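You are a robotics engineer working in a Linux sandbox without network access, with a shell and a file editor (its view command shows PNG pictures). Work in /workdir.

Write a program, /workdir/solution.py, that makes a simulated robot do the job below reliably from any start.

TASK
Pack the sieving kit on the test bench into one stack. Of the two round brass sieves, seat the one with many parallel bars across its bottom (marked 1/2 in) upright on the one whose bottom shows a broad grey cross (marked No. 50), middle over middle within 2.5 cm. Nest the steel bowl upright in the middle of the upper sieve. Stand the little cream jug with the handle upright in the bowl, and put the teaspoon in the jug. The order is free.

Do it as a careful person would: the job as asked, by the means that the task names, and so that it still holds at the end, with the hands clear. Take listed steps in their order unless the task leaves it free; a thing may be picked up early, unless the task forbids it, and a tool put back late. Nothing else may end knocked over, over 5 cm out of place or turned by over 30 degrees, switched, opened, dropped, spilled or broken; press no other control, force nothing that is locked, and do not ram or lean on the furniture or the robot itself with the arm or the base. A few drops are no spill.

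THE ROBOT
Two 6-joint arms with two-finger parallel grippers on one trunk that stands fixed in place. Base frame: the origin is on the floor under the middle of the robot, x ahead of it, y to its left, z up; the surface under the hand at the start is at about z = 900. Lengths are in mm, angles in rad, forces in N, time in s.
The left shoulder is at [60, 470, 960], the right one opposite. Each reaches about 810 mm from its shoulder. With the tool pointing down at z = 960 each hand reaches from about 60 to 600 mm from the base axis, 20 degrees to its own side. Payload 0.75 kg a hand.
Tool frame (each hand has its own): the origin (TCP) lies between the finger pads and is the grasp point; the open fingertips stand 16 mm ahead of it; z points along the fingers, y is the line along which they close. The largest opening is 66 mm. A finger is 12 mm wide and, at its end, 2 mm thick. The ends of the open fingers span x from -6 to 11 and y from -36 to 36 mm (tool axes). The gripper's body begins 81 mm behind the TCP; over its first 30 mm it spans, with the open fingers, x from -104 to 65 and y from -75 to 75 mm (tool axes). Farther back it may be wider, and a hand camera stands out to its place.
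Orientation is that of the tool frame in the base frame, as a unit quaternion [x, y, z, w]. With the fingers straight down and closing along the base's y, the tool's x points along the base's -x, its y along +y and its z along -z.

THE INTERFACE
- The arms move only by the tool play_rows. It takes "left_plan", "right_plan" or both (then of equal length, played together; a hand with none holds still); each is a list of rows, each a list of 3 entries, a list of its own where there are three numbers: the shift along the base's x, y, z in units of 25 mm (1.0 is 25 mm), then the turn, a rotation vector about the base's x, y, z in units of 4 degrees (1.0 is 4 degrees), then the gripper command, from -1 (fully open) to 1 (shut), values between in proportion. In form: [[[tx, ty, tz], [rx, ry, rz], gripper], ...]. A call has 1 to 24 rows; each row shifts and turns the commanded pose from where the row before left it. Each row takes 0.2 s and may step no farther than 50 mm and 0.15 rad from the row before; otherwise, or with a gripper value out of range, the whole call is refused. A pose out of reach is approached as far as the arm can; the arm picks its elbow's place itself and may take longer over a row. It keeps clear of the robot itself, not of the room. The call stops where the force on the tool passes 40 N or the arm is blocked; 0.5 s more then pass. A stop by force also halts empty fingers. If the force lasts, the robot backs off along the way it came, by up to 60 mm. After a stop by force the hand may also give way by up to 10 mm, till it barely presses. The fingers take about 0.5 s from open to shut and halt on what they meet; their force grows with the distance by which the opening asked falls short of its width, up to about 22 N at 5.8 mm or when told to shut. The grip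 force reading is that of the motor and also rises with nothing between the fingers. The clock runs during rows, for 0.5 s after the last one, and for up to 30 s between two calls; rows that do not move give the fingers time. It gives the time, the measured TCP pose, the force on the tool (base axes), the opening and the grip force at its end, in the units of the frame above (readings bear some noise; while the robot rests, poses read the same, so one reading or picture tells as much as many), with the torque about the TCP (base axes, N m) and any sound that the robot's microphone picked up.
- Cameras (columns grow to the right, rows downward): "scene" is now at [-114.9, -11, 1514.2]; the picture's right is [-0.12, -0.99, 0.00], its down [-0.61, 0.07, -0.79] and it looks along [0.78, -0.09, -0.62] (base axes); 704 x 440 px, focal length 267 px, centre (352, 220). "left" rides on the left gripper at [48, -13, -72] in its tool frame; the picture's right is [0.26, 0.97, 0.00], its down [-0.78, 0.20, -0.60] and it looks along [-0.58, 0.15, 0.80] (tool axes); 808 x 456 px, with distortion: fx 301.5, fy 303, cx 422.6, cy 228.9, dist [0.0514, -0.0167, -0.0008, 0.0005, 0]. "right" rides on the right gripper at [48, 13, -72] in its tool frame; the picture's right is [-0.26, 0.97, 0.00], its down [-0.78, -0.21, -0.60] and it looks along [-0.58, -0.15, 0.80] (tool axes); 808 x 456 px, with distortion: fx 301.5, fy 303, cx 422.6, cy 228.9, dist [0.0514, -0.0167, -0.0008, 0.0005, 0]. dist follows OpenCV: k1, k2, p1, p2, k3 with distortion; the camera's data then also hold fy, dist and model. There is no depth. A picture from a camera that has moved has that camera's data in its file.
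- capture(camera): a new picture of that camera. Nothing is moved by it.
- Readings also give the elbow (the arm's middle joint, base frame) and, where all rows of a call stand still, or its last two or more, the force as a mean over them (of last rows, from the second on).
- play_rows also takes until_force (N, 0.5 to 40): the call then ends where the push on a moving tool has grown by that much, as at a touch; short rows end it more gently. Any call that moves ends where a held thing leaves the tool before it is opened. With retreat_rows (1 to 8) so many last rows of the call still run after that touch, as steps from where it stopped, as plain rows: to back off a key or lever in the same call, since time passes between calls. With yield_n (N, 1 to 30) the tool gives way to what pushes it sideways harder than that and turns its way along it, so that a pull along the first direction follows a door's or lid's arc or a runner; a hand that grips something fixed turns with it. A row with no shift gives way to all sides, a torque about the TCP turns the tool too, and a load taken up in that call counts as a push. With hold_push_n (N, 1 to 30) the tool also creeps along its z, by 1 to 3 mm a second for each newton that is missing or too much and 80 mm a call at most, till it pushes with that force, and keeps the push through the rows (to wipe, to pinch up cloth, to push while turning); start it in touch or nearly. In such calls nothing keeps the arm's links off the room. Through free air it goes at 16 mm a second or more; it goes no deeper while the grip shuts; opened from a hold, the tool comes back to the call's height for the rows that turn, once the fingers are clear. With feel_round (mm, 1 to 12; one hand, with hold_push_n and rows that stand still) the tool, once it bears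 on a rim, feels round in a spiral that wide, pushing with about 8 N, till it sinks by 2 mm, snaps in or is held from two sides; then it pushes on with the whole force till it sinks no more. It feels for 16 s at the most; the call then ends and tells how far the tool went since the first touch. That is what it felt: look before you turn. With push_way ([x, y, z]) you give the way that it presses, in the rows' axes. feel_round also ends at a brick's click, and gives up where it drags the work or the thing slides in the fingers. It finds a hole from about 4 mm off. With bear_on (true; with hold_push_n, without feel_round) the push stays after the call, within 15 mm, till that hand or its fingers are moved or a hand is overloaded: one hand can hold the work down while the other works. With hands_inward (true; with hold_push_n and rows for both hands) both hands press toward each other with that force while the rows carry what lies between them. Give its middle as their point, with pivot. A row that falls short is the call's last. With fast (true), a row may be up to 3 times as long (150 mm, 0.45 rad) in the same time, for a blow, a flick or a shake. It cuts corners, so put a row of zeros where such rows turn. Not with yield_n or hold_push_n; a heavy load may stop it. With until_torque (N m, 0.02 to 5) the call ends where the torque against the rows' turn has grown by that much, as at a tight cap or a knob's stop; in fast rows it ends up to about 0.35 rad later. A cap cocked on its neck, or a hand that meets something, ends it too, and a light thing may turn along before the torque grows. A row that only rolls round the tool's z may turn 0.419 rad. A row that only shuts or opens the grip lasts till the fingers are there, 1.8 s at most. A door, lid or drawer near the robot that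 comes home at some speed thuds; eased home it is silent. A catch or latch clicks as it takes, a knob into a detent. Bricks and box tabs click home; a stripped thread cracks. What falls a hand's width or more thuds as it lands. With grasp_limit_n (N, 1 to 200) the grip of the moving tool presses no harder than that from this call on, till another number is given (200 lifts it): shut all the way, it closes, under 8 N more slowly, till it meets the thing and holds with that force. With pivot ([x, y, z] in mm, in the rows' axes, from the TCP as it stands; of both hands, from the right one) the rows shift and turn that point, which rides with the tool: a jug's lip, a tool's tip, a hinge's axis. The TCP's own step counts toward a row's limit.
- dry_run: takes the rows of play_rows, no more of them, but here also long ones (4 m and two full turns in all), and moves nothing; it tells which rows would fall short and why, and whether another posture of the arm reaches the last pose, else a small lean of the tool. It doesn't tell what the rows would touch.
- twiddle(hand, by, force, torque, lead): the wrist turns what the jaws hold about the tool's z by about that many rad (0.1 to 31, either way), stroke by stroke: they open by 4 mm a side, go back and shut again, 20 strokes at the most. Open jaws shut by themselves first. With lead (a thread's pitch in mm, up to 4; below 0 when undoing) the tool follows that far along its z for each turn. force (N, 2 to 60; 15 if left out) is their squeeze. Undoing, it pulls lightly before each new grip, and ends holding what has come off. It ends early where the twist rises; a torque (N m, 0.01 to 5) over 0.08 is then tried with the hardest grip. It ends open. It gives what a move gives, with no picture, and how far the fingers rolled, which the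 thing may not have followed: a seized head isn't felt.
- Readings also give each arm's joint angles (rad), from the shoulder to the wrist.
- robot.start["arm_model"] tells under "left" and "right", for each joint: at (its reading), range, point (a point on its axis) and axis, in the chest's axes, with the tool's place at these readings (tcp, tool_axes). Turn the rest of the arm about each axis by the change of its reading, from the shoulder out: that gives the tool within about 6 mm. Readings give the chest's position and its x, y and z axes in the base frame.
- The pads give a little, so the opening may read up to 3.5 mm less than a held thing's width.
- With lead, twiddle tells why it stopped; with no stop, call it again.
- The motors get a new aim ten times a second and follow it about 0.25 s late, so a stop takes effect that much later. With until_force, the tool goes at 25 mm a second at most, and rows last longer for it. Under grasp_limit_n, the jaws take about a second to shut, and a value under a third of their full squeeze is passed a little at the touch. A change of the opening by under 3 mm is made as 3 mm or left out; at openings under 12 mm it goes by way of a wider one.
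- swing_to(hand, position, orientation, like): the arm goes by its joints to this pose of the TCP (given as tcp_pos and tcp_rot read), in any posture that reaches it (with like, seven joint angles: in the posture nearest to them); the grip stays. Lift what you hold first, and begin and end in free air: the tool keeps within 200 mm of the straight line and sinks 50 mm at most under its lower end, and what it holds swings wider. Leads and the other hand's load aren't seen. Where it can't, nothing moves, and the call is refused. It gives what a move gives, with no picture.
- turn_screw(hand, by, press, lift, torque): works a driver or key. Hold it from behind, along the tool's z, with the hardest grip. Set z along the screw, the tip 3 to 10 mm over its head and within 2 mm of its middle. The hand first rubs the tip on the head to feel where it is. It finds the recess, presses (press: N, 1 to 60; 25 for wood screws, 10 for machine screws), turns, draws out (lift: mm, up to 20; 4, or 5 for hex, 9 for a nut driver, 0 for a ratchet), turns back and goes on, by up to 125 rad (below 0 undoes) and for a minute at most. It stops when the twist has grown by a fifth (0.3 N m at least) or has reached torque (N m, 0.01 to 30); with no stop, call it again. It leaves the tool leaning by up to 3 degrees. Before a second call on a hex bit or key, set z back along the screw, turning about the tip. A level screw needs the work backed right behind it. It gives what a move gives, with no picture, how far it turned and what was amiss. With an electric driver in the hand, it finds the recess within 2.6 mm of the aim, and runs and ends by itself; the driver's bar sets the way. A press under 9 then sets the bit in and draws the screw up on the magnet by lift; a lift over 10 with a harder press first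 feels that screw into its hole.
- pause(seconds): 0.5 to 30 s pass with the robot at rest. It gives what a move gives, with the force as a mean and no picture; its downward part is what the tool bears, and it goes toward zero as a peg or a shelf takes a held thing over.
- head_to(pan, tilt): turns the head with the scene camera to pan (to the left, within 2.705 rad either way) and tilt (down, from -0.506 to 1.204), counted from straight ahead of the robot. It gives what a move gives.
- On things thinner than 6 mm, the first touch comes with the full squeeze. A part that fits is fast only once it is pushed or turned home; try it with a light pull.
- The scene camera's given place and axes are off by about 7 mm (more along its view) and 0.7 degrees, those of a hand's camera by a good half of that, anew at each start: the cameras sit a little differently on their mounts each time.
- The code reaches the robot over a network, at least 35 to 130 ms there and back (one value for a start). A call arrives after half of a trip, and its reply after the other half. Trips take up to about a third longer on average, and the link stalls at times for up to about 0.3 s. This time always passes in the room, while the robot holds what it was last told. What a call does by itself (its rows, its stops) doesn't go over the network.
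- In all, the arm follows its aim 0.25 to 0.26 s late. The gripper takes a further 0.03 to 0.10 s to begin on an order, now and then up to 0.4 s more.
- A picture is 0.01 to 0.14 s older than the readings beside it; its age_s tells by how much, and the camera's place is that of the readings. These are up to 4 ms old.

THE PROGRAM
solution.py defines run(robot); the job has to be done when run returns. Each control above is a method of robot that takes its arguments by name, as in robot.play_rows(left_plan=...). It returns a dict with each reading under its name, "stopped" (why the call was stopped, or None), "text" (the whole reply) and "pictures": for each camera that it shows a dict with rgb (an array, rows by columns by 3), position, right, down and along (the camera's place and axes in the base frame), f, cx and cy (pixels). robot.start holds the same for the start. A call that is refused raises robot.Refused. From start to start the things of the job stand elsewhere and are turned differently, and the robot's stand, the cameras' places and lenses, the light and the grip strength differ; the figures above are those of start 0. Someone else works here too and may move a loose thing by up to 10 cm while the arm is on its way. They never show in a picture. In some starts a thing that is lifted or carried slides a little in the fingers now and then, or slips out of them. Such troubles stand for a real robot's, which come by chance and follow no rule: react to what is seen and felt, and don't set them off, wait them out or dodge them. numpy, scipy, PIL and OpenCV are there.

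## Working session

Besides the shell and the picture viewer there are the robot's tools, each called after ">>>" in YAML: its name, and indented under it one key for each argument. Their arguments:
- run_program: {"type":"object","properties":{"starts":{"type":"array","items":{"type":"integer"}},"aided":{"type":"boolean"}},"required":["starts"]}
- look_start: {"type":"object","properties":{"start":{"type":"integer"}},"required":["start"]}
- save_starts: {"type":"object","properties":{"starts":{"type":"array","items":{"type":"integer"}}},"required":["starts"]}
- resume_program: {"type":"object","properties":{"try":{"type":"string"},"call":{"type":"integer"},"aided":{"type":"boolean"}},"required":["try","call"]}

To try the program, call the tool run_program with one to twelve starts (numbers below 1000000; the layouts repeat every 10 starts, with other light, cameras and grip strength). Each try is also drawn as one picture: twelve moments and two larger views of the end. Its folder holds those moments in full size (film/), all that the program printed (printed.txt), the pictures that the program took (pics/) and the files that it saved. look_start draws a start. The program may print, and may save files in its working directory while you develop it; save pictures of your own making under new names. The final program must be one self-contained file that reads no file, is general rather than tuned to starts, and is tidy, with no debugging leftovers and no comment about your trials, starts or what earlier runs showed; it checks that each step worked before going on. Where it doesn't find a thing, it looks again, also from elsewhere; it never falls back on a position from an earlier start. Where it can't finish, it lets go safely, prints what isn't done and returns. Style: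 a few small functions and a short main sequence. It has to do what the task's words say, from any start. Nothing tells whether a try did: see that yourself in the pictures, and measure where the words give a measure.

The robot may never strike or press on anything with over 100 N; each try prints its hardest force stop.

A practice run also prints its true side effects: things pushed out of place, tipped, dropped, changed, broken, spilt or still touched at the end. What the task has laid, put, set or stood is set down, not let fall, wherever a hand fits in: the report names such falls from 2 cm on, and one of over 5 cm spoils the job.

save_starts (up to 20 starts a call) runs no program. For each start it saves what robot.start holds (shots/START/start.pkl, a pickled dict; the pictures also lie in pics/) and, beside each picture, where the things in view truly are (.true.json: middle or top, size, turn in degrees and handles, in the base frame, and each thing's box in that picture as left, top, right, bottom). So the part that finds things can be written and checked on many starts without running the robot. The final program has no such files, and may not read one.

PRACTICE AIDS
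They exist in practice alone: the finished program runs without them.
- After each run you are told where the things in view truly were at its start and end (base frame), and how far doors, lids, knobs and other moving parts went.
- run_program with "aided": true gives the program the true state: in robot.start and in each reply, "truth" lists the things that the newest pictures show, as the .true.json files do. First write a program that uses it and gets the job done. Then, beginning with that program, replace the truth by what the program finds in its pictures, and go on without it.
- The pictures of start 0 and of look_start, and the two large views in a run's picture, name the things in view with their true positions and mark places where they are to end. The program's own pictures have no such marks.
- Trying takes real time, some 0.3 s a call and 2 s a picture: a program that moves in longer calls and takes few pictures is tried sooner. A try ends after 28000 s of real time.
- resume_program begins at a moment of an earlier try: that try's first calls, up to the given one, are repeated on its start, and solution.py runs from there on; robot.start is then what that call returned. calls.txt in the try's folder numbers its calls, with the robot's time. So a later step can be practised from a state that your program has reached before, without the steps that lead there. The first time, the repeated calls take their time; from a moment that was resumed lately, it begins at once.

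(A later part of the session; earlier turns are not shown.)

>>> resume_program:
  try: "084_start259"
  call: 123
  aided: true

```text
start 259: the program ran to its end; ended at 540 s after 243 calls; force stops 0; side effects: creamer jug tipped; picture: runs/097_start259/film.png
truly, at the start (base frame, mm): test sieve middle [515.0, 219.0, 926.0], turned -3.0 degrees; test sieve middle [492.0, -19.0, 926.0], turned -82.0 degrees; weighing bowl middle [458.0, -425.0, 930.0], turned 93.0 degrees; creamer jug middle [462.0, -250.0, 937.0], turned 0.0 degrees; teaspoon middle [460.0, -165.0, 907.0], turned 0.0 degrees; pan of damp stone middle [460.0, 440.0, 952.0], turned -87.0 degrees; pan of damp stone middle [460.0, 440.0, 917.0], turned -90.0 degrees; tin of asphalt binder middle [460.0, 610.0, 927.0], turned 0.0 degrees; asphalt core middle [460.0, 720.0, 931.0], turned 0.0 degrees; sample cup middle [610.0, 440.0, 955.0], turned 0.0 degrees; sample oven power switch middle [556.0, 665.0, 957.0], turned to -12.0 degrees (shut -12.0, open 12.0); sample oven door middle [545.0, 773.0, 1137.0], turned to 0.0 degrees (shut 0.0, open 110.0); gauge plunger middle [705.0, -100.0, 1093.0], slid to -0.0 (shut 0.0, open 75.0)
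truly, at the end (base frame, mm): test sieve middle [492.0, 3.0, 978.0], turned -35.0 degrees; test sieve middle [492.0, -19.0, 926.0], turned -82.0 degrees; weighing bowl middle [477.0, 1.0, 986.0], turned 124.0 degrees; creamer jug middle [473.0, 13.0, 986.0], turned 47.0 degrees; teaspoon middle [437.0, 18.0, 999.0], turned -35.0 degrees; pan of damp stone middle [460.0, 440.0, 952.0], turned -87.0 degrees; pan of damp stone middle [460.0, 440.0, 917.0], turned -90.0 degrees; sample cup middle [610.0, 440.0, 955.0], turned 0.0 degrees; gauge plunger middle [705.0, -100.0, 1093.0], slid to -0.0 (shut 0.0, open 75.0); hot plate middle [760.0, 230.0, 942.0], turned -90.0 degrees; bench balance tare key middle [599.0, -455.0, 938.0], slid to -0.0 (shut 0.0, open 3.0)
truly, parts that move: sample oven power switch turns from -12 (shut) to 12 (open) degrees: -12 at the start, -12 to -12 on the way, -12 at the end; sample oven door turns from 0 (shut) to 110 (open) degrees: 0 at the start, 0 to 0 on the way, 0 at the end; gauge plunger slides from 0 (shut) to 75 (open) mm: -0 at the start, -0 to -0 on the way, -0 at the end; bench balance tare key slides from 0 (shut) to 3 (open) mm: -0 at the start, -0 to -0 on the way, -0 at the end; bags drawer slides from 0 (shut) to 368 (open) mm: 0 at the start, 0 to 0 on the way, 0 at the end; hot plate dial turns from 0 (shut) to 140 (open) degrees: 0 at the start, 0 to 0 on the way, 0 at the end
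['#208 the fingers missed the fallen jug', '#241 the fingers missed the fallen jug']
see [([462, -250, 937], 0), ([464, -234, 968], 67)] 0.06 None
lay (0, 0, -130)
see [([487, -9, 985], 86), ([462, -57, 1002], 34)] 0.21 ([513, -8], 247)
see [([532, -259, 937], 0), ([520, -272, 965], 69)] 0.10 None
lay (0, -180, -100)
see [([469, -200, 925], 86), ([463, -234, 915], 154)] 0.07 ([495, -201], 76)
see [([517, -276, 937], 0), ([504, -287, 963], 58)] 0.09 None
lay (-10, -170, 100)
see [([476, -175, 925], 86), ([475, -151, 941], 135)] 0.10 ([480, -176], 95)
see [([515, -275, 937], 0), ([501, -289, 963], 59)] 0.09 None
lay (0, 0, 140)
see [([473, 13, 986], 86), ([437, 18, 999], 153)] 0.30 ([483, 11], 133)
  setback the fingers missed the fallen jug
see [([473, 13, 986], 86), ([437, 18, 999], 153)] 0.26 ([483, 11], 134)
  setback the fingers missed the fallen jug
```

```bash
cd /workdir; wc -l dev/sol.py dev/sol_v12.py; python3 -m py_compile dev/sol.py && echo ok; awk 'length>120{print FILENAME": "FNR}' dev/sol.py; cat solution.py
```

```text
  988 dev/sol.py
  962 dev/sol_v12.py
 1950 total
ok
import sys; sys.path.insert(0,'/workdir/dev')
import topple, tap
tap.Tap.jug=True
def run(robot): topple.run(robot, [(0,0,-130),(0,-180,-100),(-10,-170,100),(0,0,140)])
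```

```bash
cd /workdir; sed -n 1,420p dev/sol.py
```

```text
"""Packs the sieving kit into one stack: spoon in jug, sieve on sieve, bowl in sieve, jug in bowl.

Each round begins with a look over the bench and does the first step that is still open.
Things are found by matching their outlines to the edges in a picture: roughly with the head's camera, then
closely with the camera of the hand that takes them. The head and the free hand watch each setting down.
A pose is a thing's foot (x, y, z), its lean (about x, about y) and its heading, in mm and rad.
"""
import copy
import itertools
from collections import namedtuple
from contextlib import suppress

import cv2
import numpy as np
from scipy.spatial.transform import Rotation as Rot

BENCH = 900.0
UP = np.array([0.0, 0.0, 1.0])
DOWN = Rot.from_quat([0, 1, 0, 0])
REACH, STRETCHED = 570.0, 593.0  # from shoulder to wrist: in comfort, and at the most
WRIST = 200.0  # from wrist to TCP
ASKEW = 0.4  # with this yaw a tool can swing up to level without the wrist locking straight
RETREAT = 75.0  # how far a hand rises after letting go
EMPTY = 0.5  # shut fingers read less than this
EARLY_TRIES = 3  # at the spoon; after these the stack is built first
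RNG = np.random.default_rng(0)


class Setback(Exception):
    """A step did not work and has to begin again with a new look."""


# Geometry

def heading(angle):
    return np.stack([np.cos(angle), np.sin(angle), 0 * angle], -1)


def bearing(vector):
    return np.arctan2(vector[1], vector[0])


def wrapped(angle):
    return (angle + np.pi) % (2 * np.pi) - np.pi


def apart(a, b):
    return np.linalg.norm(a[..., :2] - b[..., :2], axis=-1)


def upright(foot, way=0.0):
    return np.r_[foot[:3], 0, 0, way]


def raised(poses, height):
    return poses + upright(height * UP)


def leaning(poses):
    return Rot.from_rotvec(poses[..., 3:] * [1, 1, 0])


def attitude(poses):
    return leaning(poses) * Rot.from_rotvec(poses[..., 5:] * UP)


def posed(feet, turns):
    ways = 2 * np.arctan2(turns.as_quat()[..., 2:3], turns.as_quat()[..., 3:])
    return np.concatenate([feet, (turns * Rot.from_rotvec(-ways * UP)).as_rotvec()[..., :2], wrapped(ways)], -1)


def placed(points, poses):
    return points @ attitude(poses).as_matrix().transpose(0, 2, 1) + poses[:, None, :3]


def tool(yaw, tilt=0.0, lean=0.0):
    """Fingers down, closing across yaw, tilted forward along yaw and leant to its left."""
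    return Rot.from_euler('ZXY', [yaw, lean, -tilt]) * DOWN


def grid(pose, across, rises=(0,), leans=(0,), ways=(0,)):
    return pose + np.stack(np.meshgrid(across, across, rises, leans, leans, ways), -1).reshape(-1, 6)


# Pictures and outlines

def sample(image, pixels):
    flat = pixels.astype(np.float32).reshape(len(pixels), -1, 2)
    parts = [cv2.remap(image, flat[k:k + 30000], None, cv2.INTER_LINEAR) for k in range(0, len(flat), 30000)]
    return np.concatenate(parts).reshape(pixels.shape[:-1] + image.shape[2:])


def camera(picture):
    axes = np.array([picture['right'], picture['down'], picture['along']], float).T
    return np.array(picture['position'], float), axes


class View:
    """A picture with its camera, and the direction of its edges from coarse to fine."""

    def __init__(self, picture, eye, axes, blurs, hidden=()):
        self.rgb, self.eye, self.axes, self.blurs, self.hidden = picture['rgb'], eye, axes, blurs, hidden
        self.focal = np.array([picture['f'], picture.get('fy', picture['f'])])
        self.centre = np.array([picture['cx'], picture['cy']])
        self.bend = picture.get('dist', (0, 0))[:2]
        self.tone = cv2.GaussianBlur(np.sqrt(self.rgb.astype(np.float32) / 255), (0, 0), 0.7)
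        self.trace(self.tone)

    def trace(self, image):
        gx, gy = cv2.Sobel(image, -1, 1, 0) / 8, cv2.Sobel(image, -1, 0, 1) / 8
        field = np.dstack([(gx * gx - gy * gy).sum(2), (2 * gx * gy).sum(2)])
        field /= (gx * gx + gy * gy).sum(2, keepdims=True) + 0.02 ** 2
        for points in self.hidden:
            cv2.fillConvexPoly(field, cv2.convexHull(self.pixels(points).astype(np.int32)), (0, 0))
        coarse, medium, fine, stripes = (cv2.GaussianBlur(field, (0, 0), blur) for blur in self.blurs)
        self.edges = [coarse - stripes, medium - stripes, fine]

    def since(self, earlier):
        """This view with only the edges that an earlier one from nearly the same place lacks."""
        greys = [cv2.cvtColor(view.rgb, cv2.COLOR_RGB2GRAY) for view in (self, earlier)]
        flow = cv2.calcOpticalFlowFarneback(*greys, None, 0.5, 3, 41, 3, 5, 1.1, 0)
        view = copy.copy(self)
        view.trace(self.tone - sample(earlier.tone, flow + np.dstack(np.indices(greys[0].shape)[::-1])))
        return view

    def pixels(self, points):
        local = (points - self.eye) @ self.axes
        flat = local[..., :2] / np.maximum(local[..., 2:], 1)
        r2 = np.minimum((flat * flat).sum(-1, keepdims=True), 3)
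        return flat * (1 + self.bend[0] * r2 + self.bend[1] * r2 * r2) * self.focal + self.centre

    def beside(self, points, place):
        """How far the points lie from the line of sight to a place."""
        return np.linalg.norm(np.cross(points - place, place - self.eye), axis=-1) / np.linalg.norm(place - self.eye)

    def along(self, lines, level):
        """For each piece of the lines, how clearly an edge runs along it (-1 to 1)."""
        uv = self.pixels(lines)
        du, dv = np.moveaxis(np.diff(uv, axis=-2), -1, 0)
        edge = sample(self.edges[level], (uv[..., 1:, :] + uv[..., :-1, :]) / 2)
        return (edge[..., 0] * (dv * dv - du * du) - edge[..., 1] * 2 * du * dv) / (du * du + dv * dv + 1e-6)


def head_view(robot):
    picture = robot.capture(camera='scene')['pictures']['scene']
    return View(picture, *camera(picture), (2, 1.2, 0.7, 8))


class Vessel:
    """A round thing, given by its radius over its height; its outline is the rim, two flanks and the foot.

    Flanks and foot count by the given weight, and more where they are seen from the side.
    The level is the foot's height in the finished stack.
    """
    swivel = 0

    def __init__(self, name, profile, flanks, level, wall=0):
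        z, r = np.array(profile, float).T
        self.name, self.flanks, self.level, self.wall = name, flanks, level, wall
        self.height, self.rim, self.radius = z[-1], r[-1], r.max()
        self.z = np.linspace(0, self.height, 11)
        self.r = np.interp(self.z, z, r)
        self.slope = np.gradient(self.r, self.z)

    def match(self, view, poses, level):
        turn = leaning(poses).as_matrix()
        eye = np.einsum('nji,nj->ni', turn, view.eye - poses[:, :3])
        near, distance = np.arctan2(eye[:, 1:2], eye[:, :1]), np.hypot(eye[:, :1], eye[:, 1:2])
        graze = (self.r + self.slope * (eye[:, 2:] - self.z)) / distance
        half = np.arccos(np.clip(graze, -1, 1))
        sides = self.flanks + np.maximum(2.4 - 6 * np.abs(eye[:, 2:] - self.height) / distance, 0)
        flank = (np.abs(graze[:, 1:]) < 1) * sides * self.height / self.rim
        curves = [(near + half, self.r, self.z, flank), (near - half, self.r, self.z, flank)]
        total = weight = 0
        for angle, r, z, share in curves + self.ends(near, half, eye[:, 2:], sides):
            points = heading(angle) * np.reshape(r, (-1, 1)) + UP * np.reshape(z, (-1, 1))
            total = total + (view.along(points @ turn.transpose(0, 2, 1) + poses[:, None, :3], level) * share).sum(1)
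            weight = weight + share.sum(1)
        return total / weight

    def ends(self, near, half, eye_level, sides):
        rim = (near + np.linspace(-np.pi, np.pi, 49), self.rim - self.wall, self.height, np.ones((1, 48)))
        foot = (near + half[:, :1] * np.linspace(-1, 1, 17), self.r[0], 0, half[:, :1] * sides * np.ones(16))
        lip = (near + np.pi * np.linspace(0.5, 1.5, 25), self.rim, self.height, np.ones((1, 24)))
        return [rim, foot, lip] if self.wall else [rim, foot]


class Fallen(Vessel):
    """A vessel on its side. Its pose is that of the bench under its middle, headed like its mouth."""
    swivel = 0.1

    def match(self, view, poses, level):
        mouths = heading(poses[:, 5])
        feet = poses[:, :3] + self.radius * UP - self.height / 2 * mouths
        facing = ((view.eye - feet) * mouths).sum(1) > self.height  # an open end has more edges to prove
        return super().match(view, np.c_[feet, np.pi / 2 * np.cross(UP, mouths)], level) + 0.14 * facing

    def ends(self, near, half, eye_level, sides):
        top, bottom = (near + turn + np.linspace(-1.3, 1.3, 13) for turn in (0, np.pi))
        inside, under, each = eye_level > self.height, eye_level < 0, np.full(12, 2.0)
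        return [(top, self.rim, self.height, ~inside * each), (bottom, self.rim, self.height, inside * each),
                (top, self.rim - self.wall, self.height, 3 * inside * each),
                (top, self.r[0], 0, ~under * each), (bottom, self.r[0], 0, under * each)]


def stroke(start, end, side, count):
    return np.c_[np.linspace(start, end, count), np.full(count, side), np.full(count, 7)]


def oval(length, width, angles):
    return np.c_[46 + length * np.cos(angles), width * np.sin(angles), np.full(len(angles), 9)]


class Spoon:
    """The teaspoon, or the part of it behind a given point. Lying flat, its foot is under its middle."""
    name, swivel = 'teaspoon', 0.04
    edge = np.array([(19, 2.1, 13), (10, 1.8, 12), (2, 1.8, 10), (-6, 2, 9), (-14, 2.3, 8), (-22, 2.7, 7),
                     (-30, 3.1, 6), (-38, 3.5, 6), (-46, 3.8, 5), (-55, 4.2, 5), (-63, 4.2, 4), (-68, 3.1, 3),
                     (-70, 0, 3)])
    middle, size = np.array([46, 0, 5.5]), np.array([24, 14.5, 5.5])  # of the scoop

    def __init__(self, behind):
        edge = self.edge[self.edge[:, 0] < behind]
        self.handle, self.whole = np.r_[edge, edge[-2::-1] * [1, -1, 1]], behind > self.middle[0]

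    def scoop(self, eye):
        ray = (eye - self.middle) / self.size
        across = np.cross(ray, [1, 0, 0])
        axes = [axis / np.linalg.norm(axis) for axis in (np.cross(across, ray), across, ray)]
        return self.middle + self.size * (heading(np.linspace(-2.9, 2.9, 25)) @ axes)

    def match(self, view, poses, level):
        parts = [self.handle, self.scoop(attitude(poses[0]).inv().apply(view.eye - poses[0, :3]))][:1 + self.whole]
        scores = [view.along(placed(part, poses), level).mean(1) for part in parts]
        return (np.mean(scores, 0) + np.min(scores, 0)) / 2


class LyingSpoon(Spoon):
    """On the bench the handle has the same grey on both sides, which tells it from the wall of a sieve."""

    def match(self, view, poses, level):
        lines = [placed(stroke(-66, 10, side, 8), poses) for side in (12, -12)]
        sides = np.array([sample(view.tone, view.pixels(line)) for line in lines])
        warmth = sides[..., :1] - sides[..., 2:]
        unlike = np.abs(sides[0] - sides[1]) / 2 + 2 * np.abs(warmth[0] - warmth[1]) + np.abs(warmth).mean(0) / 2
        return super().match(view, poses, level) - unlike.mean((1, 2))


CROSS = Vessel('No. 50 sieve', [(0, 100), (52, 100)], flanks=1.5, level=0)
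BARS = Vessel('1/2 in sieve', [(0, 100), (52, 100)], flanks=0.7, level=52)
BOWL = Vessel('bowl', [(0, 50), (6, 58), (61, 77.5)], flanks=0.2, level=56)
BARREL = [(0, 26), (4, 28.5), (30, 31.7), (43, 31.5), (75, 27)]
JUG = Vessel('jug', BARREL, flanks=1, level=58, wall=2.5)
FALLEN = Fallen('fallen jug', BARREL, flanks=0.5, level=0, wall=2.5)
SPOON, STEM, HANDLE, LYING = Spoon(behind=70), Spoon(behind=30), Spoon(behind=-10), LyingSpoon(behind=70)
BROAD, NECK = -40, -2  # where along the spoon the fingers can hold it
PINCH = np.array([[BROAD, 0, 7]])
STACK = [(BARS, CROSS), (BOWL, BARS), (JUG, BOWL)]


# Finding things

def climb(score, start, spread, count=250, rounds=15):
    """Cross-entropy search for the best score(trials, level), from coarse edges to fine ones."""
    best = mean = start
    cov = np.diag(np.square(spread))
    for k in range(rounds):
        trials = RNG.multivariate_normal(mean, cov, count)
        trials[0] = best
        scores = score(trials, 3 * k // rounds)
        elite = trials[np.argsort(-scores)[:count // 10]]
        best, mean, cov = elite[0], elite.mean(0), 0.3 * cov + 0.7 * np.cov(elite.T)
    return best, scores.max()


def peaks(poses, scores, count, distance):
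    found = []
    while len(found) < count and len(poses):
        found.append(poses[scores.argmax()])
        keep = np.linalg.norm(poses[:, :3] - found[-1][:3], axis=1) > distance
        poses, scores = poses[keep], scores[keep]
    return found


def promising(score, poses, level):
    scores = np.concatenate([score(poses[k:k + 5000], level) for k in range(0, len(poses), 5000)])
    return peaks(poses, scores, 8, 10)


def best_fit(score, poses, spread):
    """Tries all the poses, refines the most promising ones and gives the best with its score."""
    return max((climb(score, start, spread) for start in promising(score, poses, 0)), key=lambda fit: fit[1])


def accepted(shape, pose, quality, least=0.2):
    if quality < least:
        raise Setback(f'the {shape.name} is not to be seen')
    return pose


def penalty(doubt):
    return 0.1 * np.tanh(doubt[:, :2].sum(1) / 20) + 0.005 * doubt[:, 2:].sum(1)


def find(views, shape, guess, reach, stray=15, rise=8, lean=0.05, ways=(0,), least=0.2):
    """The pose within reach of the guess that fits the views best; stray, rise and lean are the guess's doubt."""
    def score(poses, level):
        doubt = np.square((poses - guess)[:, :5] / [stray, stray, rise, lean, lean])
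        return np.mean([shape.match(view, poses, level) for view in views], 0) - penalty(doubt)

    rises = [-1.5 * rise, 0, 1.5 * rise] if rise > 5 else [0]
    leans = [-1.5 * lean, 0, 1.5 * lean] if lean > 0.05 else [0]
    poses = grid(guess, np.arange(-reach, reach + 1, 4 if len(leans) == 1 else 6), rises, leans, ways)
    return accepted(shape, *best_fit(score, poses, [5, 5, rise, lean, lean, shape.swivel]), least)


def bench_places(step, where, margin):
    poses = grid(upright(BENCH * UP), np.arange(-515, 610, step))
    poses = poses[(poses[:, 0] > 300) & (poses[:, 1] < 390)]
    for shape, pose in where.items():
        poses = poses[apart(poses, pose) > shape.radius + margin]
    return poses


def stack_places(middle, level, play=30):
    poses = grid(upright(np.r_[middle[:2], BENCH + level]), np.arange(-play, play + 1, 5))
    return poses[apart(poses, middle) < play + 1]


def scan(view, shape, places):
    """The best of these places for the shape, with its score; those toward the bench's crowded back count less."""
    starts = promising(lambda poses, level: shape.match(view, poses, level), places, 1)
    poses = np.concatenate([grid(start, np.arange(-4, 5)) for start in starts])
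    rays = poses - upright(view.eye)  # it may look a little nearer or farther than it is
    scores = np.max([shape.match(view, poses + share * rays, 2) for share in (-0.03, -0.015, 0, 0.015)], 0)
    best = np.argmax(scores - poses[:, 0] / 2000)
    return poses[best], scores[best]


def floor_contrast(view, sieve):
    """How much the sieve's bottom varies in broad patches: much for the cross or the bowl, little for bare bars."""
    floor = grid(upright(4 * UP), np.arange(-96, 97, 2))[:, :3].reshape(97, 97, 3)
    ray = view.eye - sieve[:3] - floor
    seen = (apart(floor, UP) < 88) & (apart(floor + ray * 48 / ray[..., 2:], UP) < 90)
    grey = np.log(sample(view.rgb, view.pixels(floor + sieve[:3])).mean(-1) + 5.0)
    broad = cv2.GaussianBlur(grey * seen, (0, 0), 3.5) / (cv2.GaussianBlur(1.0 * seen, (0, 0), 3.5) + 1e-6)
    return broad[seen].std()


def handle_way(view, jug):
    """The direction in which a loop of the jug's own colour stands out from it, else one in which the jug hides it."""
    body = np.median(sample(view.rgb, view.pixels(jug[:3] + 45 * UP + 10 * heading(np.arange(7.0)))), 0)
    change = np.log((view.rgb + 8.0) / (body + 8))
    cream = np.exp(-(np.minimum(change.mean(2), 0) / 0.45) ** 2 - ((change[..., 0] - change[..., 2]) / 0.15) ** 2)
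    loop = np.array([(38, 0, 60), (45, 0, 60), (51, 0, 55), (54, 0, 46), (54, 0, 36), (53, 0, 26), (46, 0, 20)])
    poses = grid(upright(jug), [0], ways=np.radians(np.arange(0, 360, 5)))
    points = placed(loop, poses)
    seen = sample(cream, view.pixels(points))
    stands_out = (seen - np.maximum(np.roll(seen, 4, 0), np.roll(seen, -4, 0))).clip(0) - 0.2
    clear = np.min([view.beside(points, jug[:3] + height * UP) for height in (25, 42, 58)], 0) > 38
    return poses[(stands_out * clear).sum(1).argmax(), 5]


def scan_sieves(view):
    """Both sieves with their scores, be they side by side or one on the other."""
    bench = bench_places(5, {}, 0)
    first, upper = scan(view, BARS, bench), scan(view, BARS, raised(bench, BARS.level))
    second = scan(view, CROSS, bench_places(5, {BARS: first[0]}, 85))
    lower = scan(view, CROSS, stack_places(upper[0], 0))
    if upper[1] + lower[1] > first[1] + second[1]:
        return lower, upper
    return sorted([first, second], key=lambda fit: -floor_contrast(view, fit[0]))


def scan_vessels(view):
    """Where the four vessels stand, on the bench or on the stack."""
    where = {shape: accepted(shape, *fit) for shape, fit in zip((CROSS, BARS), scan_sieves(view))}
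    filled = where[BARS][2] > BENCH + 1 and floor_contrast(view, where[BARS]) > 0.2
    bowl = scan(view, BOWL, stack_places(where[BARS], BOWL.level))
    jug = scan(view, JUG, stack_places(bowl[0], JUG.level, play=15))  # the bowl's floor leaves it little room
    for shape, nested in ((JUG, jug), (BOWL, bowl)):
        loose = scan(view, shape, bench_places(5, where, shape.radius - 25))
        where[shape] = accepted(shape, *(nested if filled and nested[1] > max(loose[1] - 0.15, 0.37) else loose), 0.1)
    where[JUG][5] = handle_way(view, where[JUG])
    return where


def open_places(view, where):
    """Places on the bench that no vessel hides, and that lie no nearer to its edge than the vessels do."""
    places = bench_places(3.5, where, 8)
    for shape, pose in where.items():
        rays = view.eye - places[:, :3]
        places = places[apart(places[:, :3] + rays * (pose[2] + shape.height - BENCH) / rays[:, 2:], pose) > shape.rim]
    return places[places[:, 0] > min(pose[0] - shape.radius for shape, pose in where.items()) - 15]


def scan_spoon(view, where, tried):
    """The likeliest place of the spoon: a line and an oval that are lighter and warmer than the plain bench round them.

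    A place that has just been tried counts less.
    """
    ground = np.log(cv2.medianBlur(view.rgb, 21) + np.float32(8))
    change = np.log(cv2.GaussianBlur(view.rgb.astype(np.float32), (0, 0), 0.5) + 8) - ground
    warmth = np.clip(cv2.GaussianBlur(change[..., 0] - change[..., 2], (0, 0), 0.7) / 0.15, 0, 1)
    shine = np.clip(change.mean(2) / 0.25, warmth, 1)
    marks = np.clip(-change.mean(2) / 0.4, shine, 1)
    scoop = np.r_[oval(17, 10, np.linspace(0, 5.65, 10)), stroke(36, 56, 0, 3)]
    around = np.r_[stroke(-66, 10, 13, 8), stroke(-66, 10, -13, 8), stroke(-100, -82, 0, 3),
                   oval(35, 24, np.linspace(-2.2, 2.2, 11))]
    places, found = open_places(view, where), []
    for way in np.radians(np.arange(0, 360, 5)):
        def seen(image, points, poses):
            return sample(image, view.pixels(placed(points, upright(0 * UP, way)[None]) + poses[:, None, :3]))

        line = seen((shine + warmth) / 2, stroke(-66, 18, 0, 12), places).mean(1)
        best = np.argsort(-line)[:1500]
        poses = places[best] + upright(0 * UP, way)
        shade = seen(ground, around, poses)
        plain = -3 * seen(marks, around, poses).mean(1) - np.abs(shade - np.median(shade, 1)[:, None]).mean((1, 2))
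        scores = line[best] + seen(shine, scoop, poses).mean(1) + plain + SPOON.match(view, poses, 1)
```

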